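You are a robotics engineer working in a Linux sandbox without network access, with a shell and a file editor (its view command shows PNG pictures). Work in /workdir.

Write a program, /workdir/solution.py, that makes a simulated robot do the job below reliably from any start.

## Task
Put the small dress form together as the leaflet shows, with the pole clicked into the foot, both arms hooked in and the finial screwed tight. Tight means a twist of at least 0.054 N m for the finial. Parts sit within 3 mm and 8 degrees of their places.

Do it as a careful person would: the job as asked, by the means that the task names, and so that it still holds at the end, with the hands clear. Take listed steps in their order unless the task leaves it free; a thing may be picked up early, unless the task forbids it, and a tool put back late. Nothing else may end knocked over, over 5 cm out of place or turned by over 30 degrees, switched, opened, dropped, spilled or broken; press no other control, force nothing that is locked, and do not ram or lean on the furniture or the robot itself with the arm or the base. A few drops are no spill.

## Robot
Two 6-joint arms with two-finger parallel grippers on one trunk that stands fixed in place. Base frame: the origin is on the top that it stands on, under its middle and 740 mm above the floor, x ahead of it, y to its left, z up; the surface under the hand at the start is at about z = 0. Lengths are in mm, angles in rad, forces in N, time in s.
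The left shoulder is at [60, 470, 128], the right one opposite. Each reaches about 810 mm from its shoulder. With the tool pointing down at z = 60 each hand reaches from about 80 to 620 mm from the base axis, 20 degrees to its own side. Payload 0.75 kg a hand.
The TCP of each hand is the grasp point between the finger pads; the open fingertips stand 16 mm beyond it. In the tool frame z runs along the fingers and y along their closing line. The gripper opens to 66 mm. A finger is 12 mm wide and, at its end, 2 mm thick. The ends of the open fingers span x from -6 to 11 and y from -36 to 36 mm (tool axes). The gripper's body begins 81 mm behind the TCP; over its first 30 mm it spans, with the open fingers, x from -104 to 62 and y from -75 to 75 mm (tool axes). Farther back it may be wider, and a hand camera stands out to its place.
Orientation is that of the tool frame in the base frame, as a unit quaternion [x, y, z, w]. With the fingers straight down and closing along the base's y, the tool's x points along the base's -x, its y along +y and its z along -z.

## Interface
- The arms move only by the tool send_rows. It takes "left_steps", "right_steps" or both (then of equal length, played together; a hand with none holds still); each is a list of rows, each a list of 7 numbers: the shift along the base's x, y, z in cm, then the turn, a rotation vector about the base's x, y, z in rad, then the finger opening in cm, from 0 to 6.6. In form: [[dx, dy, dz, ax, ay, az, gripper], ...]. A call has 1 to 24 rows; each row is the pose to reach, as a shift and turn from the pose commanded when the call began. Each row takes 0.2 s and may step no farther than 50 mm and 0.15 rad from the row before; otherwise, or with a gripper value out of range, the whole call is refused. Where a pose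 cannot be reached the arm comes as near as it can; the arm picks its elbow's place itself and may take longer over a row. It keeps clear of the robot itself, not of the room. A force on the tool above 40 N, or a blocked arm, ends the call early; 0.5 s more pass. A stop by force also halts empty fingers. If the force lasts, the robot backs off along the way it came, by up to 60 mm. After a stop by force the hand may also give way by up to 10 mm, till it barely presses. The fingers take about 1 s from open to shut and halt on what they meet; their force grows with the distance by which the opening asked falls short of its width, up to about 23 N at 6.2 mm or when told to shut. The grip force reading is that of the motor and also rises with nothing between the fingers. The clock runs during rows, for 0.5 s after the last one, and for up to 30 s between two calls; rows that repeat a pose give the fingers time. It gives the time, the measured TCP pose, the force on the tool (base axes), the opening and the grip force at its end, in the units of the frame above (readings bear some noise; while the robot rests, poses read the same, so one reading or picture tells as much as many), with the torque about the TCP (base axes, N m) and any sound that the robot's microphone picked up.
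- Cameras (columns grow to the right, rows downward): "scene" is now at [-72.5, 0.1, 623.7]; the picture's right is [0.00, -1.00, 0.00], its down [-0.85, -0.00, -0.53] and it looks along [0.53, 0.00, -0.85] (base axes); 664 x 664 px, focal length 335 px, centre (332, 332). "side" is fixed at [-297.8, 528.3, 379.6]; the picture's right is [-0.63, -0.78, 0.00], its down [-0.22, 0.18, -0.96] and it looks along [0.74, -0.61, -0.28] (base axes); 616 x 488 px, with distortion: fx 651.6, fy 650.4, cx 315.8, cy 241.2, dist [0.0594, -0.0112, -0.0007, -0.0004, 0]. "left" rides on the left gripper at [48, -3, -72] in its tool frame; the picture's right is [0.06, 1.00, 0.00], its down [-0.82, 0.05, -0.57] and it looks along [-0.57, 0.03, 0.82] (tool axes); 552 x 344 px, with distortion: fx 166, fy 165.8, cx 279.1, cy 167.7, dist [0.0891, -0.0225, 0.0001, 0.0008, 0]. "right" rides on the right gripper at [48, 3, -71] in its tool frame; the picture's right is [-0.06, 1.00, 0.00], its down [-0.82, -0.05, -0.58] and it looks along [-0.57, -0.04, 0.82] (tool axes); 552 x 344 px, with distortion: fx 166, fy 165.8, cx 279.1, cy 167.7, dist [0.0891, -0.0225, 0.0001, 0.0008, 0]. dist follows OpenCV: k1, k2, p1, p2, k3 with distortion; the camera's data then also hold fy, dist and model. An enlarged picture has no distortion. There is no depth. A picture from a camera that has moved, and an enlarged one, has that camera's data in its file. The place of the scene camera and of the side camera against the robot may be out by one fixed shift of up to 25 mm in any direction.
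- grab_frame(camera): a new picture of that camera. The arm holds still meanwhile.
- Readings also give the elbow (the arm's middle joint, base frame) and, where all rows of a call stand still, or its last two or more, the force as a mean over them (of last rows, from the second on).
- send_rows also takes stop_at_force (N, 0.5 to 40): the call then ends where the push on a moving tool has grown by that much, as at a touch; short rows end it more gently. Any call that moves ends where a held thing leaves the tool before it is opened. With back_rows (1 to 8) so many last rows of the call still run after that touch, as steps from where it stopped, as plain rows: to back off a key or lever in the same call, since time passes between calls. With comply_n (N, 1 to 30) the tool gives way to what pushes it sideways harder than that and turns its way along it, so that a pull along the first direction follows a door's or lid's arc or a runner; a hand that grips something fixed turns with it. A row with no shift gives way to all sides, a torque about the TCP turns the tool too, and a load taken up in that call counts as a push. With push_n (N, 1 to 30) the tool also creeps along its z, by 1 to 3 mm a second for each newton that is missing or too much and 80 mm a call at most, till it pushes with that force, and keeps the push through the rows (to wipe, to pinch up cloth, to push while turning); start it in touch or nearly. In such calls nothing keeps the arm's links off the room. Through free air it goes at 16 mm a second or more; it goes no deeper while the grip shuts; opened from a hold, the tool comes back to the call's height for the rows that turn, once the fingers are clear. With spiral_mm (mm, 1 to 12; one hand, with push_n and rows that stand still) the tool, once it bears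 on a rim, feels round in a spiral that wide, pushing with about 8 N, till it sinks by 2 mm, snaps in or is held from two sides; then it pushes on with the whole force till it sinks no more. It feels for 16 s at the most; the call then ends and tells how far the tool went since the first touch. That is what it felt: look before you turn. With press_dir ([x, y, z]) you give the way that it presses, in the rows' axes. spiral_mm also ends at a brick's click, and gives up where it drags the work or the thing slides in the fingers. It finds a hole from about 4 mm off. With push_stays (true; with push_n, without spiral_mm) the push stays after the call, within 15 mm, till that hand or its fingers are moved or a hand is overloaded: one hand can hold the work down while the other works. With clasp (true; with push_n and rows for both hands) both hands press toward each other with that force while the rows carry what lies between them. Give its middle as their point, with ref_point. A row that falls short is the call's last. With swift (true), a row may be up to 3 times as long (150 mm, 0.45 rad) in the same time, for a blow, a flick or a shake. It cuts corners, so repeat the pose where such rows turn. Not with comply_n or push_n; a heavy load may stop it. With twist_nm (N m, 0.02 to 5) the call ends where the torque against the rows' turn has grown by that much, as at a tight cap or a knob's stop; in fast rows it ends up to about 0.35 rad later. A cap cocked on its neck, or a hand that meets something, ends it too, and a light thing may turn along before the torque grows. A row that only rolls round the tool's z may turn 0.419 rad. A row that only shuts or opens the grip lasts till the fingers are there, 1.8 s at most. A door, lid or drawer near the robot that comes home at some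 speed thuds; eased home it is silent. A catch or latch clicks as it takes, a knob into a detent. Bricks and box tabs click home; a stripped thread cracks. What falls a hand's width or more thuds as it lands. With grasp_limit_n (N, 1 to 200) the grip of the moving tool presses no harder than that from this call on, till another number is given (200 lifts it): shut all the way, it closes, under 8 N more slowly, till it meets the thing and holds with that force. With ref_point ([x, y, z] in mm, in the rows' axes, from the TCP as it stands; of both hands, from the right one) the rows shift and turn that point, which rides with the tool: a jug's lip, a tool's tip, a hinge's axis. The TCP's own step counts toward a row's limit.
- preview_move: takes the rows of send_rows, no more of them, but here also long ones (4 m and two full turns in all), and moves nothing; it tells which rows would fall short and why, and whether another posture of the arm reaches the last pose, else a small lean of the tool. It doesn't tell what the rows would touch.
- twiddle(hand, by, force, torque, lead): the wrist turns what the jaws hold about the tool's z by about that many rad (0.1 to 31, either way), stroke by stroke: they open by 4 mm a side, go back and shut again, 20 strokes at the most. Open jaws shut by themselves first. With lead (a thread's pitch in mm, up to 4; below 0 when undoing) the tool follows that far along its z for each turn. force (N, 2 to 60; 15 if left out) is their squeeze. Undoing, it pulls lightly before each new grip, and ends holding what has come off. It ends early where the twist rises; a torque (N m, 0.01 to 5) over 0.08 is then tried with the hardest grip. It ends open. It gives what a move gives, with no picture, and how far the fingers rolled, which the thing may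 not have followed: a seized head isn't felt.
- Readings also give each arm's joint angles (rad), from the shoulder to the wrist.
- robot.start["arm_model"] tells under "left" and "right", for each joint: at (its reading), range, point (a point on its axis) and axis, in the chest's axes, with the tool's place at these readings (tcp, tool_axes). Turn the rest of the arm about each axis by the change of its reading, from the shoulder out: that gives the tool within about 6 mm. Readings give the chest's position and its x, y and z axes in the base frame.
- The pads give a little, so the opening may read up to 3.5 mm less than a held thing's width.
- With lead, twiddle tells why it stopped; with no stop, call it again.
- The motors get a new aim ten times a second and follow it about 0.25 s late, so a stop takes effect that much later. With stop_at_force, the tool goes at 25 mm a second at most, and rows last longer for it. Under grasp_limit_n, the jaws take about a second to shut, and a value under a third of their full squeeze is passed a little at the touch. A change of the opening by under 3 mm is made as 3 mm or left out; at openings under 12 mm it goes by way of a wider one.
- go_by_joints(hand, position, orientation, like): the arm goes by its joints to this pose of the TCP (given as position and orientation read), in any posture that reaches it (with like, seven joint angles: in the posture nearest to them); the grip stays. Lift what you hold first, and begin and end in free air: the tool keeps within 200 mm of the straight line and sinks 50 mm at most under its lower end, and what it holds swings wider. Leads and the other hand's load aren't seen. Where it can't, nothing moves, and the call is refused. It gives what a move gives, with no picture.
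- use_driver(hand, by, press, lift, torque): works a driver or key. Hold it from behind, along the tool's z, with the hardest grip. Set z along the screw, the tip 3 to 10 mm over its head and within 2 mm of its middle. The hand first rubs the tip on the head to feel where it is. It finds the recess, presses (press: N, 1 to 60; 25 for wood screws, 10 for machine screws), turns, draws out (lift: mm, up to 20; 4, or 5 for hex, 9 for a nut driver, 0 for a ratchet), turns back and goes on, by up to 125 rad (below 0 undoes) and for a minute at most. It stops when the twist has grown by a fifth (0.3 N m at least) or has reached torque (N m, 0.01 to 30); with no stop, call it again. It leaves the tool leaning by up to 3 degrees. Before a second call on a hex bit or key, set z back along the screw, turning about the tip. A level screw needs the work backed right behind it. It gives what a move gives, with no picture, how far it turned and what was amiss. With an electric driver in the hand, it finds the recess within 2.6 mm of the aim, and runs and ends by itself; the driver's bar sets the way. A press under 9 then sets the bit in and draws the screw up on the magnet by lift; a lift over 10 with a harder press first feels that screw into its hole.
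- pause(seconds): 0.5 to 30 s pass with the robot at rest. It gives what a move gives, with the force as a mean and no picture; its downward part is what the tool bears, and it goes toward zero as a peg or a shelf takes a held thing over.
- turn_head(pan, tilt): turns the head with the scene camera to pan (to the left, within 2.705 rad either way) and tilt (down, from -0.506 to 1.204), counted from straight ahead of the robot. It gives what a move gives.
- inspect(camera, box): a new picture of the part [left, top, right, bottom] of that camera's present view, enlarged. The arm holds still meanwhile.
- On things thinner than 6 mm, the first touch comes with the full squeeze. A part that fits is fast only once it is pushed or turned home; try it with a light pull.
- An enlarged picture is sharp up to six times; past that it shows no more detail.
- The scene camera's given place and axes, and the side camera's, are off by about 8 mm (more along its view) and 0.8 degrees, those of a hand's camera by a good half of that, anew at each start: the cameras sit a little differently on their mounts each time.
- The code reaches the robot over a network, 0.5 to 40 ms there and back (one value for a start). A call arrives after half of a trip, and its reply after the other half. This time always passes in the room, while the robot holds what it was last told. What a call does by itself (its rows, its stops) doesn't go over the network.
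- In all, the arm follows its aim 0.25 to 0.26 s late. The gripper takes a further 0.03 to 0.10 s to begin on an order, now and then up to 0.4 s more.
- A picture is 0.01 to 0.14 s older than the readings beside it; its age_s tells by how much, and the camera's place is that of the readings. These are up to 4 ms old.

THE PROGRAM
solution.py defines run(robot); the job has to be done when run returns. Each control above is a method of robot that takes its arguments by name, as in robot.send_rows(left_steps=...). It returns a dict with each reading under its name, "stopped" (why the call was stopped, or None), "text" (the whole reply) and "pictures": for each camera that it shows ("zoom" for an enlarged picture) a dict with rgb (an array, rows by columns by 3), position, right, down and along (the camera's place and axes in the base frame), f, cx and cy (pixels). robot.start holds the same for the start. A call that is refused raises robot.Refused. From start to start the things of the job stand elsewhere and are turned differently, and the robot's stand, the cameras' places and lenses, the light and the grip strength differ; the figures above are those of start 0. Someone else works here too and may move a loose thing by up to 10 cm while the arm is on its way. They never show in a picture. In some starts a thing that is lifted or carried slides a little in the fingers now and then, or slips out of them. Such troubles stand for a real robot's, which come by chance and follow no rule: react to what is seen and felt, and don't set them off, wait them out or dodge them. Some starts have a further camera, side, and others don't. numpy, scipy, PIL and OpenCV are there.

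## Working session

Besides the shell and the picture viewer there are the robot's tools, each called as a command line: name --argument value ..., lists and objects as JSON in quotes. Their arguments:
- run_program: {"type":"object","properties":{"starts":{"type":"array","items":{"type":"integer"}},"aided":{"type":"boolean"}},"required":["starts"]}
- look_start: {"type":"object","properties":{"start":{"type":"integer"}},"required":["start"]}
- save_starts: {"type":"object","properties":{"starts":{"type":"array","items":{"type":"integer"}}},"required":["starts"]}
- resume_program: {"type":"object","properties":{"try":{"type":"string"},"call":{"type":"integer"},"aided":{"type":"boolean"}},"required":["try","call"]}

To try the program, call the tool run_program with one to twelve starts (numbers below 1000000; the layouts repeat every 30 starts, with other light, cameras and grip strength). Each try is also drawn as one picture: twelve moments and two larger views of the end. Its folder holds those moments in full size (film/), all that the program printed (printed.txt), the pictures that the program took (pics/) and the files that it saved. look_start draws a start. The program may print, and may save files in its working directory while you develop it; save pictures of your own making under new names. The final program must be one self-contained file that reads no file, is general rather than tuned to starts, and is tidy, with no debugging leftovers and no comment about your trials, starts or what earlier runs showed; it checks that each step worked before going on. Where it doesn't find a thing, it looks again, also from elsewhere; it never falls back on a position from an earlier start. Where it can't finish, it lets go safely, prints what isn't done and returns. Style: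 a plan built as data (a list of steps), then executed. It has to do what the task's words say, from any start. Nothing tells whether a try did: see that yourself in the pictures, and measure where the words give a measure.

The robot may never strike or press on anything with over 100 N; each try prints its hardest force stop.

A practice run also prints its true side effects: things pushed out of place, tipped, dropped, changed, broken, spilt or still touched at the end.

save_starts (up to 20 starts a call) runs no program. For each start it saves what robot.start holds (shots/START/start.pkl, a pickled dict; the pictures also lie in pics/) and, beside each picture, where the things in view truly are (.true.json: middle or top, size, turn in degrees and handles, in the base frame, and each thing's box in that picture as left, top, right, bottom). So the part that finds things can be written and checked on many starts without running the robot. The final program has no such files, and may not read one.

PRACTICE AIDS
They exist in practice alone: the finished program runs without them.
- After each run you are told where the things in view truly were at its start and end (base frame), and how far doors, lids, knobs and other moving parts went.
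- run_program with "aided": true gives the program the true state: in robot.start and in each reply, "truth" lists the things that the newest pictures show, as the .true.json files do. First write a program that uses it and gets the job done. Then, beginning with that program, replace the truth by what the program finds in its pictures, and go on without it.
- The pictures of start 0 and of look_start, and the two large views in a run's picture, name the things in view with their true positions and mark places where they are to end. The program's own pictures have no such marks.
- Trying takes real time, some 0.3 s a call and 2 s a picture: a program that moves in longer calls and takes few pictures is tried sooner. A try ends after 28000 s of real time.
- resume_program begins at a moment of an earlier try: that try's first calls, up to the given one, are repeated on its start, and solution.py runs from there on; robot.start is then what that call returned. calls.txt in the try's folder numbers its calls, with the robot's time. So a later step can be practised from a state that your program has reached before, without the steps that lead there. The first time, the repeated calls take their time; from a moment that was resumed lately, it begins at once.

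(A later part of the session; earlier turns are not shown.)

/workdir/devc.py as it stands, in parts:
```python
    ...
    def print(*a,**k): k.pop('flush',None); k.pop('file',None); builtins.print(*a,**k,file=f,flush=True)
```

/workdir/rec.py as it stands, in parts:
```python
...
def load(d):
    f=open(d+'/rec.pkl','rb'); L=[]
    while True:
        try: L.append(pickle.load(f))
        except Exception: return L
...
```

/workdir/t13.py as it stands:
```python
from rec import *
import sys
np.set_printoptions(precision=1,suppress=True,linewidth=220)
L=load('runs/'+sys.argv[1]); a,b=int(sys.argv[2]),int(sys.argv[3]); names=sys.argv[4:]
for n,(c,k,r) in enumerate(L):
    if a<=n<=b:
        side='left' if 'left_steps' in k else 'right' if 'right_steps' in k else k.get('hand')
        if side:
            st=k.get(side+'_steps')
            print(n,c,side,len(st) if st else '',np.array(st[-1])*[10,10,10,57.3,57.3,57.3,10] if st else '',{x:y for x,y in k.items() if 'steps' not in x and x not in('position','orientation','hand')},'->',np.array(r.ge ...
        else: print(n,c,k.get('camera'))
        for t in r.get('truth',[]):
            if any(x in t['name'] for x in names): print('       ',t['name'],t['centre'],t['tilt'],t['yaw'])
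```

```bash
cd /workdir && export OMP_NUM_THREADS=1 OPENBLAS_NUM_THREADS=1 && python3 - <<'EOF'
from rec import *
np.set_printoptions(precision=2,suppress=True,linewidth=220)
L=load('runs/041_start272')
print(len(L))
for n,(c,k,r) in enumerate(L):
    if n>=820:
        t=[t for t in r.get('truth',[]) if 'foot' in t['name'] or 'finial' in t['name'] or 'shoulder' in t['name']]
        if t: print(n,c,[(x['name'],x['centre'],x['yaw']) for x in t])
EOF
python3 t13.py 041_start272 1040 1110 | cut -c1-220
```

```text
1116
820 send_rows [('shoulder block', [382.0, -42.0, 197.0], 89.0), ('finial', [382.0, -42.0, 261.0], -107.0), ('dress form foot', [382.0, -42.0, 32.0], -91.0)]
821 inspect [('shoulder block', [382.0, -42.0, 197.0], 89.0), ('finial', [382.0, -42.0, 261.0], -107.0), ('dress form foot', [382.0, -42.0, 32.0], -91.0)]
822 inspect [('shoulder block', [382.0, -42.0, 197.0], 89.0), ('finial', [382.0, -42.0, 261.0], -107.0), ('dress form foot', [382.0, -42.0, 32.0], -91.0)]
823 inspect [('shoulder block', [382.0, -42.0, 197.0], 89.0), ('finial', [382.0, -42.0, 261.0], -107.0), ('dress form foot', [382.0, -42.0, 32.0], -91.0)]
824 send_rows [('shoulder block', [382.0, -42.0, 197.0], 89.0), ('finial', [382.0, -42.0, 261.0], -107.0), ('dress form foot', [382.0, -42.0, 32.0], -91.0)]
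825 send_rows [('shoulder block', [382.0, -42.0, 197.0], 89.0), ('finial', [382.0, -42.0, 261.0], -107.0), ('dress form foot', [382.0, -42.0, 32.0], -91.0)]
826 send_rows [('shoulder block', [382.0, -42.0, 197.0], 89.0), ('finial', [382.0, -42.0, 261.0], -107.0)]
827 send_rows [('shoulder block', [382.0, -42.0, 197.0], 89.0), ('finial', [382.0, -42.0, 261.0], -107.0)]
828 inspect [('shoulder block', [382.0, -42.0, 197.0], 89.0), ('finial', [382.0, -42.0, 261.0], -107.0)]
829 grab_frame [('shoulder block', [382.0, -42.0, 197.0], 89.0), ('finial', [382.0, -42.0, 261.0], -107.0)]
830 send_rows [('shoulder block', [382.0, -42.0, 197.0], 89.0), ('finial', [382.0, -42.0, 261.0], -107.0), ('dress form foot', [382.0, -42.0, 32.0], -91.0)]
831 send_rows [('shoulder block', [382.0, -42.0, 197.0], 89.0), ('finial', [382.0, -42.0, 261.0], -107.0), ('dress form foot', [382.0, -42.0, 32.0], -91.0)]
832 inspect [('shoulder block', [382.0, -42.0, 197.0], 89.0), ('finial', [382.0, -42.0, 261.0], -107.0), ('dress form foot', [382.0, -42.0, 32.0], -91.0)]
833 inspect [('shoulder block', [382.0, -42.0, 197.0], 89.0), ('finial', [382.0, -42.0, 261.0], -107.0), ('dress form foot', [382.0, -42.0, 32.0], -91.0)]
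834 send_rows [('shoulder block', [382.0, -42.0, 197.0], 89.0), ('finial', [382.0, -42.0, 261.0], -107.0), ('dress form foot', [382.0, -42.0, 32.0], -91.0)]
835 send_rows [('shoulder block', [382.0, -42.0, 197.0], 89.0), ('finial', [382.0, -42.0, 261.0], -107.0), ('dress form foot', [382.0, -42.0, 32.0], -91.0)]
836 send_rows [('shoulder block', [382.0, -42.0, 197.0], 89.0), ('finial', [382.0, -42.0, 261.0], -107.0), ('dress form foot', [382.0, -42.0, 32.0], -91.0)]
837 send_rows [('shoulder block', [382.0, -42.0, 197.0], 89.0), ('finial', [382.0, -42.0, 261.0], -107.0), ('dress form foot', [382.0, -42.0, 32.0], -91.0)]
838 send_rows [('shoulder block', [382.0, -42.0, 197.0], 89.0), ('finial', [382.0, -42.0, 261.0], -107.0), ('dress form foot', [382.0, -42.0, 32.0], -91.0)]
839 send_rows [('shoulder block', [382.0, -42.0, 197.0], 89.0), ('finial', [382.0, -42.0, 261.0], -107.0), ('dress form foot', [382.0, -42.0, 32.0], -91.0)]
840 inspect [('shoulder block', [382.0, -42.0, 197.0], 89.0), ('finial', [382.0, -42.0, 261.0], -107.0), ('dress form foot', [382.0, -42.0, 32.0], -91.0)]
841 send_rows [('shoulder block', [382.0, -42.0, 197.0], 89.0), ('finial', [382.0, -42.0, 261.0], -107.0), ('dress form foot', [382.0, -42.0, 32.0], -91.0)]
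842 send_rows [('shoulder block', [382.0, -42.0, 197.0], 89.0), ('finial', [382.0, -42.0, 261.0], -107.0), ('dress form foot', [382.0, -42.0, 32.0], -91.0)]
843 send_rows [('shoulder block', [382.0, -42.0, 197.0], 89.0), ('finial', [382.0, -42.0, 261.0], -107.0), ('dress form foot', [382.0, -42.0, 32.0], -91.0)]
844 send_rows [('shoulder block', [382.0, -42.0, 197.0], 89.0), ('finial', [382.0, -42.0, 261.0], -107.0), ('dress form foot', [382.0, -42.0, 32.0], -91.0)]
845 send_rows [('shoulder block', [382.0, -42.0, 197.0], 89.0), ('finial', [382.0, -42.0, 261.0], -107.0), ('dress form foot', [382.0, -42.0, 32.0], -91.0)]
846 inspect [('shoulder block', [382.0, -42.0, 197.0], 89.0), ('finial', [382.0, -42.0, 261.0], -107.0), ('dress form foot', [382.0, -42.0, 32.0], -91.0)]
847 inspect [('shoulder block', [382.0, -42.0, 197.0], 89.0), ('finial', [382.0, -42.0, 261.0], -107.0), ('dress form foot', [382.0, -42.0, 32.0], -91.0)]
848 send_rows [('shoulder block', [382.0, -42.0, 197.0], 89.0), ('finial', [382.0, -42.0, 261.0], -107.0), ('dress form foot', [382.0, -42.0, 32.0], -91.0)]
849 inspect [('shoulder block', [382.0, -42.0, 197.0], 89.0), ('finial', [382.0, -42.0, 261.0], -107.0), ('dress form foot', [382.0, -42.0, 32.0], -91.0)]
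850 send_rows [('shoulder block', [382.0, -42.0, 197.0], 89.0), ('finial', [382.0, -42.0, 261.0], -107.0), ('dress form foot', [382.0, -42.0, 32.0], -91.0)]
851 send_rows [('shoulder block', [382.0, -42.0, 197.0], 89.0), ('finial', [382.0, -42.0, 261.0], -107.0), ('dress form foot', [382.0, -42.0, 32.0], -91.0)]
852 send_rows [('shoulder block', [382.0, -42.0, 197.0], 89.0), ('finial', [382.0, -42.0, 261.0], -107.0), ('dress form foot', [382.0, -42.0, 32.0], -91.0)]
853 send_rows [('shoulder block', [382.0, -42.0, 197.0], 89.0), ('finial', [382.0, -42.0, 261.0], -107.0), ('dress form foot', [382.0, -42.0, 32.0], -91.0)]
854 send_rows [('shoulder block', [382.0, -42.0, 197.0], 89.0), ('finial', [382.0, -42.0, 260.0], 162.0), ('dress form foot', [382.0, -42.0, 32.0], -91.0)]
855 send_rows [('shoulder block', [382.0, -42.0, 197.0], 89.0), ('finial', [382.0, -42.0, 260.0], 162.0), ('dress form foot', [382.0, -42.0, 32.0], -91.0)]
856 send_rows [('shoulder block', [382.0, -42.0, 197.0], 89.0), ('finial', [382.0, -42.0, 260.0], 162.0), ('dress form foot', [382.0, -42.0, 32.0], -91.0)]
857 send_rows [('shoulder block', [382.0, -42.0, 197.0], 89.0), ('finial', [382.0, -42.0, 260.0], 162.0), ('dress form foot', [382.0, -42.0, 32.0], -91.0)]
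858 send_rows [('shoulder block', [382.0, -42.0, 197.0], 89.0), ('finial', [382.0, -42.0, 260.0], 162.0), ('dress form foot', [382.0, -42.0, 32.0], -91.0)]
859 send_rows [('shoulder block', [382.0, -42.0, 197.0], 89.0), ('finial', [382.0, -42.0, 260.0], 71.0), ('dress form foot', [382.0, -42.0, 32.0], -91.0)]
860 send_rows [('shoulder block', [382.0, -42.0, 197.0], 89.0), ('finial', [382.0, -42.0, 260.0], 71.0), ('dress form foot', [382.0, -42.0, 32.0], -91.0)]
861 send_rows [('shoulder block', [382.0, -42.0, 197.0], 89.0), ('finial', [382.0, -42.0, 260.0], 71.0), ('dress form foot', [382.0, -42.0, 32.0], -91.0)]
862 send_rows [('shoulder block', [382.0, -42.0, 197.0], 89.0), ('finial', [382.0, -42.0, 260.0], 71.0), ('dress form foot', [382.0, -42.0, 32.0], -91.0)]
863 send_rows [('shoulder block', [382.0, -42.0, 197.0], 89.0), ('finial', [382.0, -42.0, 260.0], 71.0), ('dress form foot', [382.0, -42.0, 32.0], -91.0)]
864 send_rows [('shoulder block', [382.0, -42.0, 197.0], 89.0), ('finial', [382.0, -42.0, 260.0], 71.0), ('dress form foot', [382.0, -42.0, 32.0], -91.0)]
865 send_rows [('shoulder block', [382.0, -42.0, 197.0], 89.0), ('finial', [382.0, -42.0, 260.0], -19.0), ('dress form foot', [382.0, -42.0, 32.0], -91.0)]
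866 send_rows [('shoulder block', [382.0, -42.0, 197.0], 89.0), ('finial', [382.0, -42.0, 260.0], -19.0), ('dress form foot', [382.0, -42.0, 32.0], -91.0)]
867 send_rows [('shoulder block', [382.0, -42.0, 197.0], 89.0), ('finial', [382.0, -42.0, 260.0], -19.0), ('dress form foot', [382.0, -42.0, 32.0], -91.0)]
868 send_rows [('shoulder block', [382.0, -42.0, 197.0], 89.0), ('finial', [382.0, -42.0, 260.0], -19.0), ('dress form foot', [382.0, -42.0, 32.0], -91.0)]
869 send_rows [('shoulder block', [382.0, -42.0, 197.0], 89.0), ('finial', [382.0, -42.0, 260.0], -22.0), ('dress form foot', [382.0, -42.0, 32.0], -91.0)]
870 send_rows [('shoulder block', [382.0, -42.0, 197.0], 89.0), ('finial', [382.0, -42.0, 260.0], -114.0), ('dress form foot', [382.0, -42.0, 32.0], -91.0)]
871 send_rows [('shoulder block', [382.0, -42.0, 197.0], 89.0), ('finial', [382.0, -42.0, 260.0], -114.0), ('dress form foot', [382.0, -42.0, 32.0], -91.0)]
872 send_rows [('shoulder block', [382.0, -42.0, 197.0], 89.0), ('finial', [382.0, -42.0, 260.0], -114.0), ('dress form foot', [382.0, -42.0, 32.0], -91.0)]
873 send_rows [('shoulder block', [382.0, -42.0, 197.0], 89.0), ('finial', [382.0, -42.0, 260.0], -114.0), ('dress form foot', [382.0, -42.0, 32.0], -91.0)]
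874 send_rows [('shoulder block', [382.0, -42.0, 197.0], 89.0), ('finial', [382.0, -42.0, 260.0], -114.0), ('dress form foot', [382.0, -42.0, 32.0], -91.0)]
875 send_rows [('shoulder block', [382.0, -42.0, 197.0], 89.0), ('finial', [382.0, -42.0, 259.0], 155.0), ('dress form foot', [382.0, -42.0, 32.0], -91.0)]
876 send_rows [('shoulder block', [382.0, -42.0, 197.0], 89.0), ('finial', [382.0, -42.0, 259.0], 155.0), ('dress form foot', [382.0, -42.0, 32.0], -91.0)]
877 send_rows [('shoulder block', [382.0, -42.0, 197.0], 89.0), ('finial', [382.0, -42.0, 259.0], 155.0), ('dress form foot', [382.0, -42.0, 32.0], -91.0)]
878 send_rows [('shoulder block', [382.0, -42.0, 197.0], 89.0), ('finial', [382.0, -42.0, 259.0], 155.0), ('dress form foot', [382.0, -42.0, 32.0], -91.0)]
879 send_rows [('shoulder block', [382.0, -42.0, 197.0], 89.0), ('finial', [382.0, -42.0, 259.0], 155.0), ('dress form foot', [382.0, -42.0, 32.0], -91.0)]
880 send_rows [('shoulder block', [382.0, -42.0, 197.0], 89.0), ('finial', [382.0, -42.0, 259.0], 155.0), ('dress form foot', [382.0, -42.0, 32.0], -91.0)]
881 send_rows [('shoulder block', [382.0, -42.0, 197.0], 89.0), ('finial', [382.0, -42.0, 259.0], 155.0), ('dress form foot', [382.0, -42.0, 32.0], -91.0)]
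882 send_rows [('shoulder block', [382.0, -42.0, 197.0], 89.0), ('finial', [382.0, -42.0, 259.0], 66.0), ('dress form foot', [382.0, -42.0, 32.0], -91.0)]
883 send_rows [('shoulder block', [382.0, -42.0, 197.0], 89.0), ('finial', [382.0, -42.0, 259.0], 66.0), ('dress form foot', [382.0, -42.0, 32.0], -91.0)]
884 send_rows [('shoulder block', [382.0, -42.0, 197.0], 89.0), ('finial', [382.0, -42.0, 259.0], 66.0), ('dress form foot', [382.0, -42.0, 32.0], -91.0)]
885 send_rows [('shoulder block', [382.0, -42.0, 197.0], 89.0), ('finial', [382.0, -42.0, 259.0], 65.0), ('dress form foot', [382.0, -42.0, 32.0], -91.0)]
886 send_rows [('shoulder block', [382.0, -42.0, 197.0], 89.0), ('finial', [382.0, -42.0, 259.0], -25.0), ('dress form foot', [382.0, -42.0, 32.0], -91.0)]
887 send_rows [('shoulder block', [382.0, -42.0, 197.0], 89.0), ('finial', [382.0, -42.0, 259.0], -25.0), ('dress form foot', [382.0, -42.0, 32.0], -91.0)]
888 send_rows [('shoulder block', [382.0, -42.0, 197.0], 89.0), ('finial', [382.0, -42.0, 259.0], -25.0), ('dress form foot', [382.0, -42.0, 32.0], -91.0)]
889 send_rows [('shoulder block', [382.0, -42.0, 197.0], 89.0), ('finial', [382.0, -42.0, 259.0], -25.0), ('dress form foot', [382.0, -42.0, 32.0], -91.0)]
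890 send_rows [('shoulder block', [382.0, -42.0, 197.0], 89.0), ('finial', [382.0, -42.0, 259.0], -114.0), ('dress form foot', [382.0, -42.0, 32.0], -91.0)]
891 send_rows [('shoulder block', [382.0, -42.0, 197.0], 89.0), ('finial', [382.0, -42.0, 259.0], -114.0), ('dress form foot', [382.0, -42.0, 32.0], -91.0)]
892 send_rows [('shoulder block', [382.0, -42.0, 197.0], 89.0), ('finial', [382.0, -42.0, 259.0], -114.0), ('dress form foot', [382.0, -42.0, 32.0], -91.0)]
893 send_rows [('shoulder block', [382.0, -42.0, 197.0], 89.0), ('finial', [382.0, -42.0, 259.0], -115.0), ('dress form foot', [382.0, -42.0, 32.0], -91.0)]
894 send_rows [('shoulder block', [382.0, -42.0, 197.0], 89.0), ('finial', [382.0, -42.0, 258.0], 155.0), ('dress form foot', [382.0, -42.0, 32.0], -91.0)]
895 send_rows [('shoulder block', [382.0, -42.0, 197.0], 89.0), ('finial', [382.0, -42.0, 258.0], 155.0), ('dress form foot', [382.0, -42.0, 32.0], -91.0)]
896 send_rows [('shoulder block', [382.0, -42.0, 197.0], 89.0), ('finial', [382.0, -42.0, 258.0], 155.0), ('dress form foot', [382.0, -42.0, 32.0], -91.0)]
897 send_rows [('shoulder block', [382.0, -42.0, 197.0], 89.0), ('finial', [382.0, -42.0, 258.0], 155.0), ('dress form foot', [382.0, -42.0, 32.0], -91.0)]
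898 inspect [('shoulder block', [382.0, -42.0, 197.0], 89.0), ('finial', [382.0, -42.0, 258.0], 155.0), ('dress form foot', [382.0, -42.0, 32.0], -91.0)]
899 inspect [('shoulder block', [382.0, -42.0, 197.0], 89.0), ('finial', [382.0, -42.0, 258.0], 155.0), ('dress form foot', [382.0, -42.0, 32.0], -91.0)]
900 send_rows [('shoulder block', [382.0, -42.0, 197.0], 89.0), ('finial', [382.0, -42.0, 258.0], 155.0), ('dress form foot', [382.0, -42.0, 32.0], -91.0)]
901 inspect [('shoulder block', [382.0, -42.0, 197.0], 89.0), ('finial', [382.0, -42.0, 258.0], 155.0), ('dress form foot', [382.0, -42.0, 32.0], -91.0)]
902 send_rows [('shoulder block', [382.0, -42.0, 197.0], 89.0), ('finial', [382.0, -42.0, 258.0], 155.0), ('dress form foot', [382.0, -42.0, 32.0], -91.0)]
903 send_rows [('shoulder block', [382.0, -42.0, 197.0], 89.0), ('finial', [382.0, -42.0, 258.0], 155.0), ('dress form foot', [382.0, -42.0, 32.0], -91.0)]
904 send_rows [('shoulder block', [382.0, -42.0, 197.0], 89.0), ('finial', [382.0, -42.0, 258.0], 155.0), ('dress form foot', [382.0, -42.0, 32.0], -91.0)]
905 send_rows [('shoulder block', [382.0, -42.0, 197.0], 89.0), ('finial', [382.0, -42.0, 258.0], 155.0), ('dress form foot', [382.0, -42.0, 32.0], -91.0)]
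906 send_rows [('shoulder block', [382.0, -42.0, 197.0], 89.0), ('finial', [382.0, -42.0, 258.0], 155.0), ('dress form foot', [382.0, -42.0, 32.0], -91.0)]
907 send_rows [('shoulder block', [382.0, -42.0, 197.0], 89.0), ('finial', [382.0, -42.0, 258.0], 66.0), ('dress form foot', [382.0, -42.0, 32.0], -91.0)]
908 send_rows [('shoulder block', [382.0, -42.0, 197.0], 89.0), ('finial', [382.0, -42.0, 258.0], 66.0), ('dress form foot', [382.0, -42.0, 32.0], -91.0)]
909 send_rows [('shoulder block', [382.0, -42.0, 197.0], 89.0), ('finial', [382.0, -42.0, 258.0], 66.0), ('dress form foot', [382.0, -42.0, 32.0], -91.0)]
910 send_rows [('shoulder block', [382.0, -42.0, 197.0], 89.0), ('finial', [382.0, -42.0, 258.0], 66.0), ('dress form foot', [382.0, -42.0, 32.0], -91.0)]
911 send_rows [('shoulder block', [382.0, -42.0, 197.0], 89.0), ('finial', [382.0, -42.0, 258.0], 66.0), ('dress form foot', [382.0, -42.0, 32.0], -91.0)]
912 send_rows [('shoulder block', [382.0, -42.0, 197.0], 89.0), ('finial', [382.0, -42.0, 258.0], 66.0), ('dress form foot', [382.0, -42.0, 32.0], -91.0)]
913 send_rows [('shoulder block', [382.0, -42.0, 197.0], 89.0), ('finial', [382.0, -42.0, 258.0], 66.0), ('dress form foot', [382.0, -42.0, 32.0], -91.0)]
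914 send_rows [('shoulder block', [382.0, -42.0, 197.0], 89.0), ('finial', [382.0, -42.0, 258.0], -24.0), ('dress form foot', [382.0, -42.0, 32.0], -91.0)]
915 send_rows [('shoulder block', [382.0, -42.0, 197.0], 89.0), ('finial', [382.0, -42.0, 258.0], -24.0), ('dress form foot', [382.0, -42.0, 32.0], -91.0)]
916 send_rows [('shoulder block', [382.0, -42.0, 197.0], 89.0), ('finial', [382.0, -42.0, 258.0], -24.0), ('dress form foot', [382.0, -42.0, 32.0], -91.0)]
917 send_rows [('shoulder block', [382.0, -42.0, 197.0], 89.0), ('finial', [382.0, -42.0, 258.0], -24.0), ('dress form foot', [382.0, -42.0, 32.0], -91.0)]
< truncated lines 100-254 >
...-93.0)]
1073 send_rows [('shoulder block', [381.0, -40.0, 197.0], 86.0), ('finial', [381.0, -40.0, 255.0], -110.0), ('dress form foot', [381.0, -40.0, 32.0], -93.0)]
1074 send_rows [('shoulder block', [381.0, -40.0, 197.0], 86.0), ('finial', [381.0, -40.0, 255.0], -110.0), ('dress form foot', [381.0, -40.0, 32.0], -93.0)]
1075 send_rows [('shoulder block', [381.0, -40.0, 197.0], 86.0), ('finial', [381.0, -40.0, 255.0], -110.0), ('dress form foot', [381.0, -40.0, 32.0], -93.0)]
1076 send_rows [('shoulder block', [381.0, -40.0, 197.0], 86.0), ('finial', [381.0, -40.0, 255.0], -110.0), ('dress form foot', [381.0, -40.0, 32.0], -93.0)]
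1077 send_rows [('shoulder block', [381.0, -40.0, 197.0], 86.0), ('finial', [381.0, -40.0, 255.0], -110.0), ('dress form foot', [381.0, -40.0, 32.0], -93.0)]
1078 send_rows [('shoulder block', [381.0, -40.0, 197.0], 86.0), ('finial', [381.0, -40.0, 255.0], -110.0), ('dress form foot', [381.0, -40.0, 32.0], -93.0)]
1079 send_rows [('shoulder block', [381.0, -40.0, 197.0], 86.0), ('finial', [381.0, -40.0, 255.0], -110.0), ('dress form foot', [381.0, -40.0, 32.0], -93.0)]
1080 send_rows [('shoulder block', [381.0, -40.0, 197.0], 86.0), ('finial', [381.0, -40.0, 255.0], -110.0), ('dress form foot', [381.0, -40.0, 32.0], -93.0)]
1081 send_rows [('shoulder block', [381.0, -40.0, 197.0], 86.0), ('finial', [381.0, -40.0, 255.0], -110.0), ('dress form foot', [381.0, -40.0, 32.0], -93.0)]
1082 send_rows [('shoulder block', [381.0, -40.0, 197.0], 86.0), ('finial', [381.0, -40.0, 255.0], -110.0), ('dress form foot', [381.0, -40.0, 32.0], -93.0)]
1083 send_rows [('shoulder block', [381.0, -40.0, 197.0], 86.0), ('finial', [381.0, -40.0, 255.0], -110.0), ('dress form foot', [381.0, -40.0, 32.0], -93.0)]
1084 send_rows [('shoulder block', [381.0, -40.0, 197.0], 86.0), ('finial', [381.0, -40.0, 255.0], -110.0), ('dress form foot', [381.0, -40.0, 32.0], -93.0)]
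1085 send_rows [('shoulder block', [381.0, -40.0, 197.0], 86.0), ('finial', [381.0, -40.0, 255.0], -110.0), ('dress form foot', [381.0, -40.0, 32.0], -93.0)]
1086 send_rows [('shoulder block', [381.0, -40.0, 197.0], 86.0), ('finial', [381.0, -40.0, 255.0], -110.0), ('dress form foot', [381.0, -40.0, 32.0], -93.0)]
1087 send_rows [('shoulder block', [381.0, -40.0, 197.0], 86.0), ('finial', [381.0, -40.0, 255.0], -110.0), ('dress form foot', [381.0, -40.0, 32.0], -93.0)]
1088 send_rows [('shoulder block', [381.0, -40.0, 197.0], 86.0), ('finial', [381.0, -40.0, 255.0], -110.0), ('dress form foot', [381.0, -40.0, 32.0], -93.0)]
1089 send_rows [('shoulder block', [381.0, -40.0, 197.0], 86.0), ('finial', [381.0, -40.0, 255.0], -110.0), ('dress form foot', [381.0, -40.0, 32.0], -93.0)]
1090 send_rows [('shoulder block', [381.0, -40.0, 197.0], 86.0), ('finial', [381.0, -40.0, 255.0], -110.0), ('dress form foot', [381.0, -40.0, 32.0], -93.0)]
1091 send_rows [('shoulder block', [381.0, -40.0, 197.0], 86.0), ('finial', [381.0, -40.0, 255.0], -110.0), ('dress form foot', [381.0, -40.0, 32.0], -93.0)]
1092 send_rows [('shoulder block', [381.0, -40.0, 197.0], 86.0), ('finial', [381.0, -40.0, 255.0], -110.0), ('dress form foot', [381.0, -40.0, 32.0], -93.0)]
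1093 send_rows [('shoulder block', [381.0, -40.0, 197.0], 86.0), ('finial', [381.0, -40.0, 255.0], -110.0), ('dress form foot', [381.0, -40.0, 32.0], -93.0)]
1094 send_rows [('shoulder block', [381.0, -40.0, 197.0], 86.0), ('finial', [381.0, -40.0, 255.0], -110.0), ('dress form foot', [381.0, -40.0, 32.0], -93.0)]
1095 send_rows [('shoulder block', [381.0, -40.0, 197.0], 86.0), ('finial', [381.0, -40.0, 255.0], -110.0), ('dress form foot', [381.0, -40.0, 32.0], -93.0)]
1096 send_rows [('shoulder block', [381.0, -40.0, 197.0], 86.0), ('finial', [381.0, -40.0, 255.0], -110.0), ('dress form foot', [381.0, -40.0, 32.0], -93.0)]
1097 send_rows [('shoulder block', [381.0, -40.0, 197.0], 86.0), ('finial', [381.0, -40.0, 255.0], -110.0), ('dress form foot', [381.0, -40.0, 32.0], -93.0)]
1098 send_rows [('shoulder block', [381.0, -40.0, 197.0], 86.0), ('finial', [381.0, -40.0, 255.0], -110.0), ('dress form foot', [381.0, -40.0, 32.0], -93.0)]
1099 send_rows [('shoulder block', [381.0, -40.0, 197.0], 86.0), ('finial', [381.0, -40.0, 255.0], -110.0), ('dress form foot', [381.0, -40.0, 32.0], -93.0)]
1100 send_rows [('shoulder block', [381.0, -40.0, 197.0], 86.0), ('finial', [381.0, -40.0, 255.0], -110.0), ('dress form foot', [381.0, -40.0, 32.0], -93.0)]
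1101 send_rows [('shoulder block', [381.0, -40.0, 197.0], 86.0), ('finial', [381.0, -40.0, 255.0], -110.0), ('dress form foot', [381.0, -40.0, 32.0], -93.0)]
1102 send_rows [('shoulder block', [381.0, -40.0, 197.0], 86.0), ('finial', [381.0, -40.0, 255.0], -110.0), ('dress form foot', [381.0, -40.0, 32.0], -93.0)]
1103 send_rows [('shoulder block', [381.0, -40.0, 197.0], 86.0), ('finial', [381.0, -40.0, 255.0], -110.0), ('dress form foot', [381.0, -40.0, 32.0], -93.0)]
1104 send_rows [('shoulder block', [381.0, -40.0, 197.0], 86.0), ('finial', [381.0, -40.0, 255.0], -110.0), ('dress form foot', [381.0, -40.0, 32.0], -93.0)]
1105 send_rows [('shoulder block', [381.0, -40.0, 197.0], 86.0), ('finial', [381.0, -40.0, 255.0], -110.0), ('dress form foot', [381.0, -40.0, 32.0], -93.0)]
1106 send_rows [('shoulder block', [381.0, -40.0, 197.0], 86.0), ('finial', [381.0, -40.0, 255.0], -110.0), ('dress form foot', [381.0, -40.0, 32.0], -93.0)]
1107 send_rows [('shoulder block', [381.0, -40.0, 197.0], 86.0), ('finial', [381.0, -40.0, 255.0], -110.0), ('dress form foot', [381.0, -40.0, 32.0], -93.0)]
1108 send_rows [('shoulder block', [381.0, -40.0, 197.0], 86.0), ('finial', [381.0, -40.0, 255.0], -110.0), ('dress form foot', [381.0, -40.0, 32.0], -93.0)]
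1109 send_rows [('shoulder block', [381.0, -40.0, 197.0], 86.0), ('finial', [381.0, -40.0, 255.0], -110.0)]
1110 send_rows [('shoulder block', [381.0, -40.0, 197.0], 86.0), ('finial', [381.0, -40.0, 255.0], -110.0)]
1111 inspect [('shoulder block', [381.0, -40.0, 197.0], 86.0), ('finial', [381.0, -40.0, 255.0], -110.0)]
1112 grab_frame [('shoulder block', [381.0, -40.0, 197.0], 86.0), ('finial', [381.0, -40.0, 255.0], -110.0)]
1113 inspect [('shoulder block', [381.0, -40.0, 197.0], 86.0), ('finial', [381.0, -40.0, 255.0], -110.0)]
1114 inspect [('shoulder block', [381.0, -40.0, 197.0], 86.0), ('finial', [381.0, -40.0, 255.0], -110.0)]
1115 inspect [('shoulder block', [381.0, -40.0, 197.0], 86.0), ('finial', [381.0, -40.0, 255.0], -110.0)]
1040 send_rows right 2 [ 0.  0.  0.  0.  0.  0. 39.] {} -> [380.  -42.  263.2] F [1.3 2.9 1.5] w 38.6 0.1  
1041 send_rows right 19 [ 1.9 -0.8  0.7 -0.5 -1.9 90.  39. ] {} -> [381.5 -42.1 265.6] F [-18.2 -15.5 -11.7] w 38.6 0.1  
1042 send_rows right 1 [ 0.8 -0.6 -0.1 -0.2 -0.2  0.1 39. ] {} -> [383.1 -42.2 266.2] F [-17.9 -16.7 -12.4] w 38.6 0.0  
1043 send_rows right 2 [0. 0. 0. 0. 0. 0. 0.] {'grasp_limit_n': 7} -> [382.7 -42.3 266.4] F [-0.7  0.9  6.4] w 26.4 5.7  
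1044 send_rows right 18 [ -2.5   1.   -0.3   0.8   1.8 -90.1   0. ] {} -> [379.6 -41.6 264.1] F [-11.8 -21.9  -6.3] w 26.7 6.0  
1045 send_rows right 2 [ 0.  0.  0.  0.  0.  0. 39.] {} -> [379.9 -41.8 264.1] F [1.2 2.6 1.6] w 39.6 0.1  
1046 send_rows right 19 [ 1.8 -0.8  0.7 -0.5 -1.9 90.  39. ] {} -> [381.6 -42.6 265.4] F [-18.4 -15.6 -12. ] w 39.6 0.1  
1047 send_rows right 1 [ 0.4 -0.1 -0.2 -0.3 -0.2 -0.1 39. ] {} -> [383.1 -43.  266.4] F [-17.6 -16.7 -12. ] w 39.6 0.1  
1048 send_rows right 2 [0. 0. 0. 0. 0. 0. 0.] {'grasp_limit_n': 7} -> [382.2 -42.4 266.5] F [-17.8 -16.1  -5. ] w 26.4 5.6  
1049 send_rows right 18 [ -1.9   0.9  -0.2   1.    1.8 -90.    0. ] {} -> [381.3 -41.2 263.9] F [ -9.9 -20.2  -6.1] w 26.7 5.2  
1050 send_rows right 2 [ 0.  0.  0.  0.  0.  0. 39.] {} -> [381.5 -41.4 263.9] F [1.7 1.9 1.5] w 38.6 0.1  
1051 send_rows right 19 [ 1.8 -0.8  0.6 -0.6 -1.8 90.1 39. ] {} -> [382.1 -43.7 265.9] F [-17.6 -16.1 -11.2] w 38.6 0.1  
1052 send_rows right 1 [-1.4  1.7  0.  -0.  -0.2  0.3 39. ] {} -> [382.3 -42.7 267.1] F [-17.4 -17.1 -12.2] w 38.6 0.0  
1053 send_rows right 2 [0. 0. 0. 0. 0. 0. 0.] {'grasp_limit_n': 13} -> [382.  -42.2 267.1] F [-12.2 -11.9  -0.4] w 26.1 11.5  
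1054 send_rows right 1 [-2.6 -3.3  9.1  0.7 -0.7 -5.6  0. ] {} -> [380.9 -40.6 267. ] F [15.4 14.5 12.8] w 26.4 11.7  
1055 send_rows right 1 [ 0.  -0.1 -0.1  0.1  0.2 -5.   0. ] {} -> [381.1 -39.9 266.8] F [14.5 14.8 12.2] w 26.4 12.2  
1056 send_rows right 1 [-0.  -0.1 -0.1  0.1  0.2 -5.   0. ] {} -> [380.9 -39.5 266.6] F [15.8 16.3 12.2] w 26.4 11.4  
1057 send_rows right 1 [-0.  -0.1 -0.   0.1  0.2 -5.   0. ] {} -> [380.9 -39.9 266.3] F [14.9 15.5 11.1] w 26.4 10.8  
1058 send_rows right 1 [-0.  -0.1 -0.   0.1  0.2 -5.   0. ] {} -> [381.  -40.2 265.9] F [13.9 16.4 11.1] w 26.4 12.3  
1059 send_rows right 1 [-0.  -0.1 -0.   0.1  0.2 -5.   0. ] {} -> [380.9 -40.3 265.6] F [14.  15.9 12.5] w 26.7 12.8  
1060 send_rows right 1 [-0.  -0.  -0.   0.1  0.2 -5.   0. ] {} -> [381.1 -39.8 265.5] F [13.5 16.9 11. ] w 26.4 11.8  
1061 send_rows right 1 [-0.  -0.  -0.   0.1  0.2 -5.   0. ] {} -> [380.9 -39.8 265.5] F [13.  17.4 12. ] w 26.4 11.7  
1062 send_rows right 2 [ 0.  0.  0.  0.  0.  0. 39.] {} -> [381.9 -40.8 265.2] F [11.  13.2  8. ] w 39.3 0.0  
1063 send_rows right 9 [ 4.2  2.5 -9.  -1.2 -0.4 40.1 39. ] {} -> [383.8 -42.5 266.3] F [-17.3 -16.1 -11. ] w 39.3 0.1  
1064 send_rows right 1 [-4.7 -2.   9.3  0.5 -1.2 -0.1 39. ] {} -> [385.1 -41.9 265.9] F [12.3 10.9  7.1] w 39.3 0.0  
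1065 send_rows right 1 [-2.   0.6  0.9  0.4  0.6 -0.1 39. ] {} -> [383.4 -41.3 264. ] F [19.2 18.   9.9] w 39.3 0.1  
1066 send_rows right 1 [ 1.4 -2.   0.2 -0.3 -0.4 -0.3 39. ] {} -> [384.5 -41.7 263.3] F [16.7 15.2  9.2] w 39.3 0.1  
1067 send_rows right 1 [-2.1 -0.6  1.5  0.3  0.3  0.6 39. ] {} -> [383.  -41.6 263.5] F [17.8 17.8  8.9] w 39.3 0.1  
1068 send_rows right 1 [-0.3  0.6  1.1  0.1 -0.2 -5.3 39. ] {} -> [382.5 -41.5 265.1] F [19.6 17.8 10.1] w 39.3 0.0  
1069 send_rows right 1 [-0.  -0.2 -0.2  0.1  0.2 -5.  39. ] {} -> [382.8 -41.8 264.6] F [19.1 18.9  9.3] w 39.3 0.2  
1070 send_rows right 1 [-0.  -0.2 -0.1  0.1  0.2 -5.  39. ] {} -> [381.3 -42.  264.2] F [17.9 17.3 10.7] w 39.3 0.1  
1071 send_rows right 1 [-0.  -0.2 -0.1  0.1  0.2 -5.  39. ] {} -> [381.2 -41.8 264.6] F [17.2 16.8  9.4] w 39.3 0.0  
1072 send_rows right 1 [-0.  -0.1 -0.1  0.1  0.2 -5.  39. ] {} -> [381.3 -42.3 264.2] F [16.8 17.7  8.9] w 39.3 0.1  
1073 send_rows right 1 [-0.  -0.1 -0.1  0.1  0.2 -5.  39. ] {} -> [380.8 -42.  264.6] F [15.7 17.9  8.7] w 39.3 0.0  
1074 send_rows right 1 [-0.  -0.1 -0.1  0.1  0.2 -4.9 39. ] {} -> [380.5 -42.9 264. ] F [15.7 17.7  9.4] w 39.3 0.1  
1075 send_rows right 1 [ 1.3  1.6  5.1  0.8 -0.2 -4.9 39. ] {} -> [381.3 -42.4 264.1] F [ 4.3  5.6 -2.1] w 39.3 0.1  
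1076 send_rows right 2 [ 0.  0.  0.  0.  0.  0. 39.] {} -> [381.4 -42.4 264.6] F [ 6.1  4.9 -1.6] w 39.3 0.1  
1077 send_rows right 9 [  3.    1.6 -13.4  -2.   -0.5  40.   39. ] {} -> [379.3 -44.1 270.3] F [-18.2 -15.2 -13. ] w 39.3 0.0  
1078 send_rows right 1 [ 1.6  0.3 -2.3 -0.6 -0.1 -0.2 39. ] {} -> [380.7 -44.1 269. ] F [-16.5 -14.4 -10.7] w 39.3 0.1  
1079 send_rows right 1 [-0.1  1.3 -0.9 -0.   0.2  0.  39. ] {} -> [381.4 -43.8 268.5] F [-13.5 -14.1  -8.8] w 39.3 0.0  
1080 send_rows right 1 [ 1.   2.   0.   0.5 -0.1 -0.1 39. ] {} -> [383.5 -42.1 267.5] F [-17.5 -17.8 -12.5] w 39.3 0.0  
1081 send_rows right 1 [-4.6 -3.9  9.   0.5 -0.5  0.1 39. ] {} -> [382.8 -40.8 266.9] F [15.5 13.9  8. ] w 39.3 0.1  
1082 send_rows right 2 [0. 0. 0. 0. 0. 0. 0.] {'grasp_limit_n': 13} -> [381.  -40.3 266.5] F [9.5 9.4 5. ] w 26.1 11.1  
1083 send_rows right 1 [-0.4 -0.7 -1.  -0.3  0.1 -5.1  0. ] {} -> [380.8 -40.1 266.3] F [18.3 16.9 11.7] w 26.4 11.9  
1084 send_rows right 1 [-0.  -0.1 -0.1  0.1  0.2 -5.   0. ] {} -> [380.8 -41.2 265.7] F [17.9 17.2 11.9] w 26.4 11.8  
1085 send_rows right 1 [-0.  -0.1 -0.1  0.1  0.2 -5.   0. ] {} -> [380.9 -40.8 265.4] F [14.7 15.5 12.3] w 26.1 11.4  
1086 send_rows right 1 [-0.  -0.1 -0.1  0.1  0.2 -5.   0. ] {} -> [380.9 -40.1 265.5] F [15.9 15.8 11.1] w 26.4 11.9  
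1087 send_rows right 1 [-0.  -0.1 -0.1  0.1  0.2 -5.   0. ] {} -> [380.9 -40.3 265.3] F [13.6 14.4 11.1] w 26.4 11.7  
1088 send_rows right 1 [-0.  -0.1 -0.1  0.1  0.2 -5.   0. ] {} -> [380.8 -40.5 265. ] F [12.5 13.5  8.8] w 26.7 12.0  
1089 send_rows right 1 [-0.  -0.1 -0.   0.1  0.2 -5.   0. ] {} -> [380.6 -40.3 264.8] F [15.5 16.6 10.6] w 26.4 11.9  
1090 send_rows right 1 [-0.  -0.1 -0.   0.1  0.2 -5.   0. ] {} -> [380.4 -40.6 264.5] F [13.8 16.3 12. ] w 26.4 11.5  
1091 send_rows right 2 [ 0.  0.  0.  0.  0.  0. 39.] {} -> [380.7 -41.1 264.4] F [11.4 12.6  6.1] w 39.3 0.1  
1092 send_rows right 9 [ 4.2  2.8 -8.5 -1.  -0.4 40.2 39. ] {} -> [380.4 -43.2 265.3] F [-18.  -15.2 -12.2] w 39.3 0.0  
1093 send_rows right 1 [ 1.8  0.2 -0.1 -0.2 -0.3 -0.5 39. ] {} -> [381.5 -42.6 265.3] F [-13.7 -13.5  -8.7] w 39.3 0.1  
1094 send_rows right 1 [-0.7 -0.1  3.4  0.3 -0.3  0.  39. ] {} -> [382.4 -42.2 268.6] F [-16.9 -16.2 -12.3] w 39.3 0.1  
1095 send_rows right 1 [-1.4 -0.6 -4.  -0.2  0.4  0.3 39. ] {} -> [382.9 -41.7 267. ] F [2.9 3.2 5.3] w 39.3 0.0  
1096 send_rows right 1 [-1.  -0.7  2.5  0.   0.3  0.  39. ] {} -> [382.2 -42.5 266.3] F [-5.  -5.9 -3.9] w 39.3 0.0  
1097 send_rows right 1 [-2.1 -1.   7.4  0.6 -0.9 -5.2 39. ] {} -> [383.5 -40.8 258.9] F [18.3 18.   8.6] w 39.3 0.0  
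1098 send_rows right 1 [ 0.  -0.1 -0.1  0.1  0.2 -5.  39. ] {} -> [382.7 -41.3 259. ] F [18.5 18.1 10. ] w 39.3 0.0  
1099 send_rows right 1 [ 0.  -0.1 -0.1  0.1  0.2 -5.  39. ] {} -> [383.1 -41.4 259.7] F [18.7 17.5  9.3] w 39.3 0.0  
1100 send_rows right 1 [ 0.  -0.1 -0.1  0.1  0.2 -5.  39. ] {} -> [383.  -41.7 259.8] F [17.5 16.9  8.8] w 39.3 0.1  
1101 send_rows right 1 [ 0.  -0.1 -0.1  0.1  0.2 -5.  39. ] {} -> [383.3 -41.2 259. ] F [17.  16.8  9. ] w 39.3 0.0  
1102 send_rows right 1 [ 0.  -0.1 -0.   0.1  0.2 -5.  39. ] {} -> [383.2 -41.4 259.6] F [15.5 15.3  8.8] w 39.3 0.0  
1103 send_rows right 1 [ 0.  -0.1 -0.   0.1  0.2 -5.  39. ] {} -> [383.  -41.2 260. ] F [15.6 18.5  9. ] w 39.3 0.0  
1104 send_rows right 1 [ 0.  -0.  -0.   0.1  0.2 -5.  39. ] {} -> [383.7 -40.9 259.1] F [15.5 18.   8.5] w 39.3 0.0  
1105 send_rows right 2 [ 0.  0.  0.  0.  0.  0. 39.] {} -> [382.9 -40.9 259.5] F [11.8 15.5  4.9] w 39.3 0.0  
1106 send_rows right 9 [ 4.1  2.6 -8.8 -1.1 -0.3 40.2 39. ] {} -> [381.7 -42.5 265.6] F [-16.6 -15.2 -11.2] w 39.3 0.2  
1107 send_rows right 2 [ 0.  0.  0.  0.  0.  0. 39.] {} -> [381.9 -42.6 265.7] F [-10.6  -9.   -6. ] w 39.3 0.1  
1108 send_rows right 11 [ -0.5 -28.3  53.6   0.7  -0.8  -0.1  39. ] {} -> [386.9 -66.2 299.4] F [ -1.6  -0.3 -10.2] w 39.3 0.0  
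1109 send_rows right 24 [-154.9 -330.8    6.   -24.9   25.1  -98.2   39. ] {} -> [ 231.5 -398.9  333. ] F [ 8.5  5.3 10.1] w 39.3 0.2  
1110 send_rows right 1 [-1.1 -1.1 -0.3 -0.1  0.  -0.5 39. ] {} -> [ 229.5 -401.1  331.4] F [ 8.1  4.9 10.8] w 39.3 0.0  
```

```bash
cd /workdir; cat runs/040_start267/printed.txt | head -20; cat t_sc.py; wc -l runs/040_start267/calls.txt; sed -n 60,75p runs/040_start267/calls.txt | cut -c1-160; ls runs/040_start267/pics | wc -l
```

```text
slide on the hip block: the hip block does not go in
slide on the hip block: the hip block does not go in
The dress form is together.
# montage of enlarged scene pictures of a run without a recording.  t_sc.py RUN_startS a b every
import sys,glob,json,os,numpy as np; from PIL import Image,ImageDraw; from mont import mont
d='runs/'+sys.argv[1]; a,b,ev=map(int,sys.argv[2:5]); allc=len(sys.argv)>5; ims=[]
for f in sorted(glob.glob(d+'/pics/*_zoom.png'),key=lambda f:int(os.path.basename(f).split('_')[0])):
    n=int(os.path.basename(f).split('_')[0]); j=json.load(open(f[:-3]+'json'))
    if a<=n<=b and (allc or j['position'][2]>560): ims.append((n,f))
print([n for n,_ in ims]); out=[]
for n,f in ims[::ev]:
    im=Image.open(f).convert('RGB'); im.thumbnail((400,400)); bg=Image.new('RGB',(400,400)); bg.paste(im); ImageDraw.Draw(bg).text((4,385),str(n),fill=(255,255,0)); out.append(bg)
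mont(out[:16],'m1.png',4,1)
1395 runs/040_start267/calls.txt
60 149.6 s send_rows
61 151.3 s send_rows
62 151.3 s inspect
63 151.5 s grab_frame
64 156.9 s send_rows
65 159.4 s send_rows
66 159.5 s inspect
67 159.6 s grab_frame
68 165.1 s send_rows
69 168.4 s send_rows
70 168.4 s inspect
71 173.2 s send_rows
72 173.2 s inspect
73 178.6 s send_rows
74 180.7 s send_rows
75 180.7 s inspect
1068
```

```bash
cd /workdir && sed -n 1,195p src/m_build.py
```

```text
# ---------------------------------------------------------------- putting the form together

STACK = ("stem", "hip", "waist", "chest", "shoulder", "neck", "plate", "finial")
THREAD_START, THREAD_END, THREAD_PITCH = 7.5, 1.5, 1.0
TIGHT = 0.085
SIDE_PUSHES, TOP_PUSHES = (8, 11, 14, 17, 20), (10, 14, 18, 22, 26, 30)


class Joint:
    """How a part goes onto its base, straight down to one of some seats (poses in the frame of the base).

    Its nose meets the base when it is mouth mm over the seat; from narrows on it fits closely.
    For the first look it keeps off by standoff. It has met the rim when it lags so many mm behind its aim.
    """

    def __init__(self, base, seats, mouth, narrows=None, nose=(0, 0, 0), standoff=(0, 0, 12), lag=11):
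        self.base, self.origin, self.mouth, self.narrows = base, base.place, mouth, narrows or mouth
        self.nose, self.standoff, self.lag = np.array(nose), np.array(standoff), lag
        self.seats = [inv(base.place) @ seat for seat in seats]

    def places(self):
        return [self.base.place @ seat for seat in self.seats]

    def surroundings(self, *places):
        """Points round the nose of a part in these poses."""
        return np.vstack([apply(place, self.nose) + box((-32, 32), (-32, 32), (-30, 45)).corners for place in places])


class Builder(Worker):
    """The steps of the leaflet."""

    def level(self, key):
        """The height at which a part of the stack stands."""
        below = sum(self.parts[k].height for k in STACK[:STACK.index(key)])
        return BOARD_TOP + SOCKET_TOP + below

    def joint(self, key):
        part, foot, pole, shoulder = (self.parts[k] for k in (key, "foot", "pole", "shoulder"))
        if key == "pole":
            seats = [foot.place @ pose((SOCKET_FLOOR + 0.6) * EZ) @ turn for turn in part.turns()]
            return Joint(foot, seats, SOCKET_TOP - SOCKET_FLOOR - 0.6, standoff=(0, 0, 40))
        if key in STACK:
            height = self.level(key) + THREAD_START * (key == "finial")
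            seat = upright((*pole.centre()[:2], height), np.pi / 2 + wrap(yaw_of(foot.place), np.pi / 2))
            mouth = pole.place[2, 3] + POLE_LENGTH - height
            return Joint(pole, [seat @ turn for turn in part.turns()], mouth, (mouth - STUD_LENGTH) * (key != "finial"))
        seats = [shoulder.place @ turn @ pose((-ARM_HOLE, 0, shoulder.height)) for turn in shoulder.turns()]
        hooked = [p.place for p in self.bench.placed() if p.fitted and p.name == part.name]
        seats = [seat for seat in seats if all(norm(gap(seat, place)[:3]) > 20 for place in hooked)]
        return Joint(shoulder, seats, PEG_LENGTH, nose=-PEG_LENGTH * EZ, standoff=(-12, 0, 10), lag=6)

    def line_up(self, leg, joint, seat, height):
        """Brings the load to a height over its seat, unless it has slid in the fingers."""
        arm, free = leg.arm, height > joint.mouth
        for round_ in range(5):
            near = joint.surroundings(shifted(joint.base.place @ seat, height * EZ), arm.load.place)
            self.regard(arm, joint, near, free and not round_)
            if free and leg.slipped():
                return False
            place = shifted(joint.base.place @ seat, height * EZ)
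            miss = apply(place, joint.nose) - apply(arm.load.place, joint.nose)
            if norm(miss * (1, 1, 0.2)) < 1.0 and norm(gap(place, arm.load.place)[3:]) < 1.2 * DEG:
                break
            wary = free and not round_ and norm(miss * (1, 1, 0.15)) > 3
            aim = place @ pose(0.3 * wary * joint.standoff) @ inv(arm.held)
            if norm(miss) > 15:
                self.rig.glide(arm, aim)
            left = self.rig.settle(arm, aim, 0.6 + wary, 6, apply(arm.held, joint.nose), (1, 1, 0.15))
            log("line up", round_, miss, left)  # DEV
        return True

    def bed(self, arm, seat, height, entered):
        """Pushes a load that has entered down to its seat, and rights it if it cants; gives the height it has then."""
        for round_ in range(4):
            if round_ or height > 3:
                self.ease(arm)
                self.sink(arm, seat, min(2, height - 0.1), 12 if height < 30 else 20, 13)
            self.ease(arm)
            self.regard(arm, wide=False)
            miss = gap(arm.load.place, seat)
            height = miss[2]
            if height > entered or (height < 3.5 and norm(miss[3:5]) < 3.5 * DEG):
                break
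        return height

    def join(self, leg, joint):
        """Lowers the load to its seat; where it meets a rim, it is lifted and lined up again.

        Gives the seat, or nothing if the grip has to be planned anew.
        """
        arm, base = leg.arm, joint.base
        seat, hover = inv(base.place) @ leg.stop.place, joint.mouth + 6
        above, seated = shifted(leg.stop.place, hover * EZ), leg.stop.place @ inv(arm.held)
        self.go(arm, arm.readings_for(above @ pose(joint.standoff) @ inv(arm.held)))
        tools = straight(arm.tool(), seated, 40, 1) + [backed(seated, STANDOFF)]
        if arm.opening > 2:
            self.watch(joint.surroundings(above, arm.load.place), [arm.load, base], tools)
        entered = max(joint.narrows - 4, joint.narrows / 2)
        for attempt in range(8):
            if not self.line_up(leg, joint, seat, hover):
                return None
            aside = np.r_[RANDOM.normal(0, 0.15 * attempt, 2), 0]
            height = self.sink(arm, shifted(base.place @ seat, aside), entered - 1, 3, joint.lag, 0.3)
            if height < entered:
                height = self.bed(arm, base.place @ seat, height, entered)
                if height < min(7, entered):
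                    return base.place @ seat
            hover = (joint.narrows if height < joint.mouth - 6 else joint.mouth) + 6
            self.ease(arm)
            self.rig.glide(arm, shifted(arm.tool(), (hover + 1 - height) * EZ), 4)
        arm.load.tried.append(leg.grip)
        raise Trouble(f"the {arm.load.name} does not go in")

    def sits(self, part, seat, arm=None):
        """Looks, with the head and perhaps a hand, whether a part sits at a seat, and if so notes it there."""
        points = apply(seat, part.skin)
        points = np.vstack([points - 10, points + 10])
        views, slack = self.views(arm, points) if arm else ([self.rig.scene_view(points)], 0.3)
        blockers = self.bench.blockers(part)
        fit = fit_shapes([(part.shape, seat, part.doubt([1, 1, 2], (1.5, 1.5, 3)))], views, blockers, slack=slack)[0]
        miss = gap(fit.place, seat)
        log("sits", part.name, round(fit.share, 2), miss / spread(1, 1))  # DEV
        show(views, [(part, fit)], blockers)  # DEV
        if fit.share > 0.5 and norm(gap(fit.place @ pose(part.middle), seat @ pose(part.middle)) / spread(4.5, 10)) < 1:
            part.place = fit.place if part.name == "padded arm" else upright(seat[:3, 3], yaw_of(fit.place))
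            part.fitted = part.sure = True
        return part.fitted

    def bring(self, key):
        """Brings a part to its seat; gives the arm that holds it there, and the seat."""
        part = self.parts[key]
        self.review()
        self.look_for(self.parts["foot"])
        self.parts["foot"].fitted = True
        joint = self.joint(key)
        if not part.sure and not any(self.sits(part, place) for place in joint.places()[:2]):
            self.look_for(part)
        if part.fitted:
            return None, part.place
        for _ in range(3):
            leg = self.fetch(part, [Stop(place, joint.mouth + 12, "goal") for place in joint.places()])
            seat = self.join(leg, joint)
            if seat is not None:
                return leg.arm, seat
        raise Trouble(f"the {part.name} keeps sliding in the fingers")

    def push(self, arm, forces):
        """Presses down harder and harder till the pole has clicked or the fingers lose their hold.

        Tells whether the pole was borne: it has clicked, or it stood the lightest push.
        """
        height, borne = arm.tool()[2, 3], False
        for force in forces:
            stopped = self.rig.press(arm, force, comply_n=2)
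            if stopped or "snap" in self.rig.heard or arm.tool()[2, 3] < height - 7:
                break
            borne = True
        self.rig.anchor(arm)
        return borne or "snap" in self.rig.heard

    def fit(self, key):
        """Puts a part on the form and lets it go."""
        arm, seat = self.bring(key)
        if arm:
            if key == "pole" and not self.push(arm, SIDE_PUSHES):
                raise Trouble("the pole does not stand in the socket")
            self.let_go(arm)
            if not self.sits(self.parts[key], seat, arm):
                self.parts[key].lose()
                raise Trouble(f"the {self.parts[key].name} does not sit right")

    def hook(self, key):
        """Hooks in a padded arm: the one beyond the foot first, since it can reach one side only."""
        loose = [k for k, part in self.parts.items() if part.name == "padded arm" and not part.fitted]
        rank = {k: (self.holder(self.parts[k]) is not None, self.parts[k].place is not None and
                    self.parts[k].centre()[0] > 0) for k in loose}
        self.fit(max(loose, key=rank.get))

    def hold(self, part, grips, force):
        """Grips a part where it is on the form; gives the arm."""
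        planner = Planner(self.bench, part, [], grips)
        options = planner.ranked([(Stop(part.place, 0, "goal"),)])
        if not options:
            raise Trouble(f"the {part.name} is out of reach")
        leg = planner.leg(options[0])
        self.reach_for(leg.arm, part, leg.grip, leg.width)
        if self.rig.jaws(leg.arm, 0, grasp_limit_n=force) < 2:
            raise Trouble(f"the fingers did not get the {part.name}")
        return leg.arm

    def square(self, key):
        """Turns the shoulder block back to the middle of its play on the pole, so that the arms hang true."""
        shoulder = self.parts[key]
        for _ in range(3):
            self.review()
```

```bash
cd /workdir && export OMP_NUM_THREADS=1 OPENBLAS_NUM_THREADS=1 && python3 t_sc.py 040_start267 100 620 6 | cut -c1-900
```

```text
[103, 104, 105, 106, 107, 108, 113, 118, 125, 133, 139, 145, 157, 168, 174, 175, 176, 177, 178, 179, 180, 181, 186, 197, 204, 208, 212, 235, 240, 246, 247, 248, 249, 250, 251, 252, 253, 257, 264, 272, 276, 281, 286, 292, 305, 310, 315, 326, 332, 344, 348, 352, 361, 369, 380, 390, 394, 405, 410, 415, 421, 426, 442, 448, 459, 473, 477, 478, 479, 480, 481, 482, 483, 484, 489, 493, 499, 503, 516, 523, 534, 545, 549, 565, 574, 578, 589, 597, 609, 613]
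```

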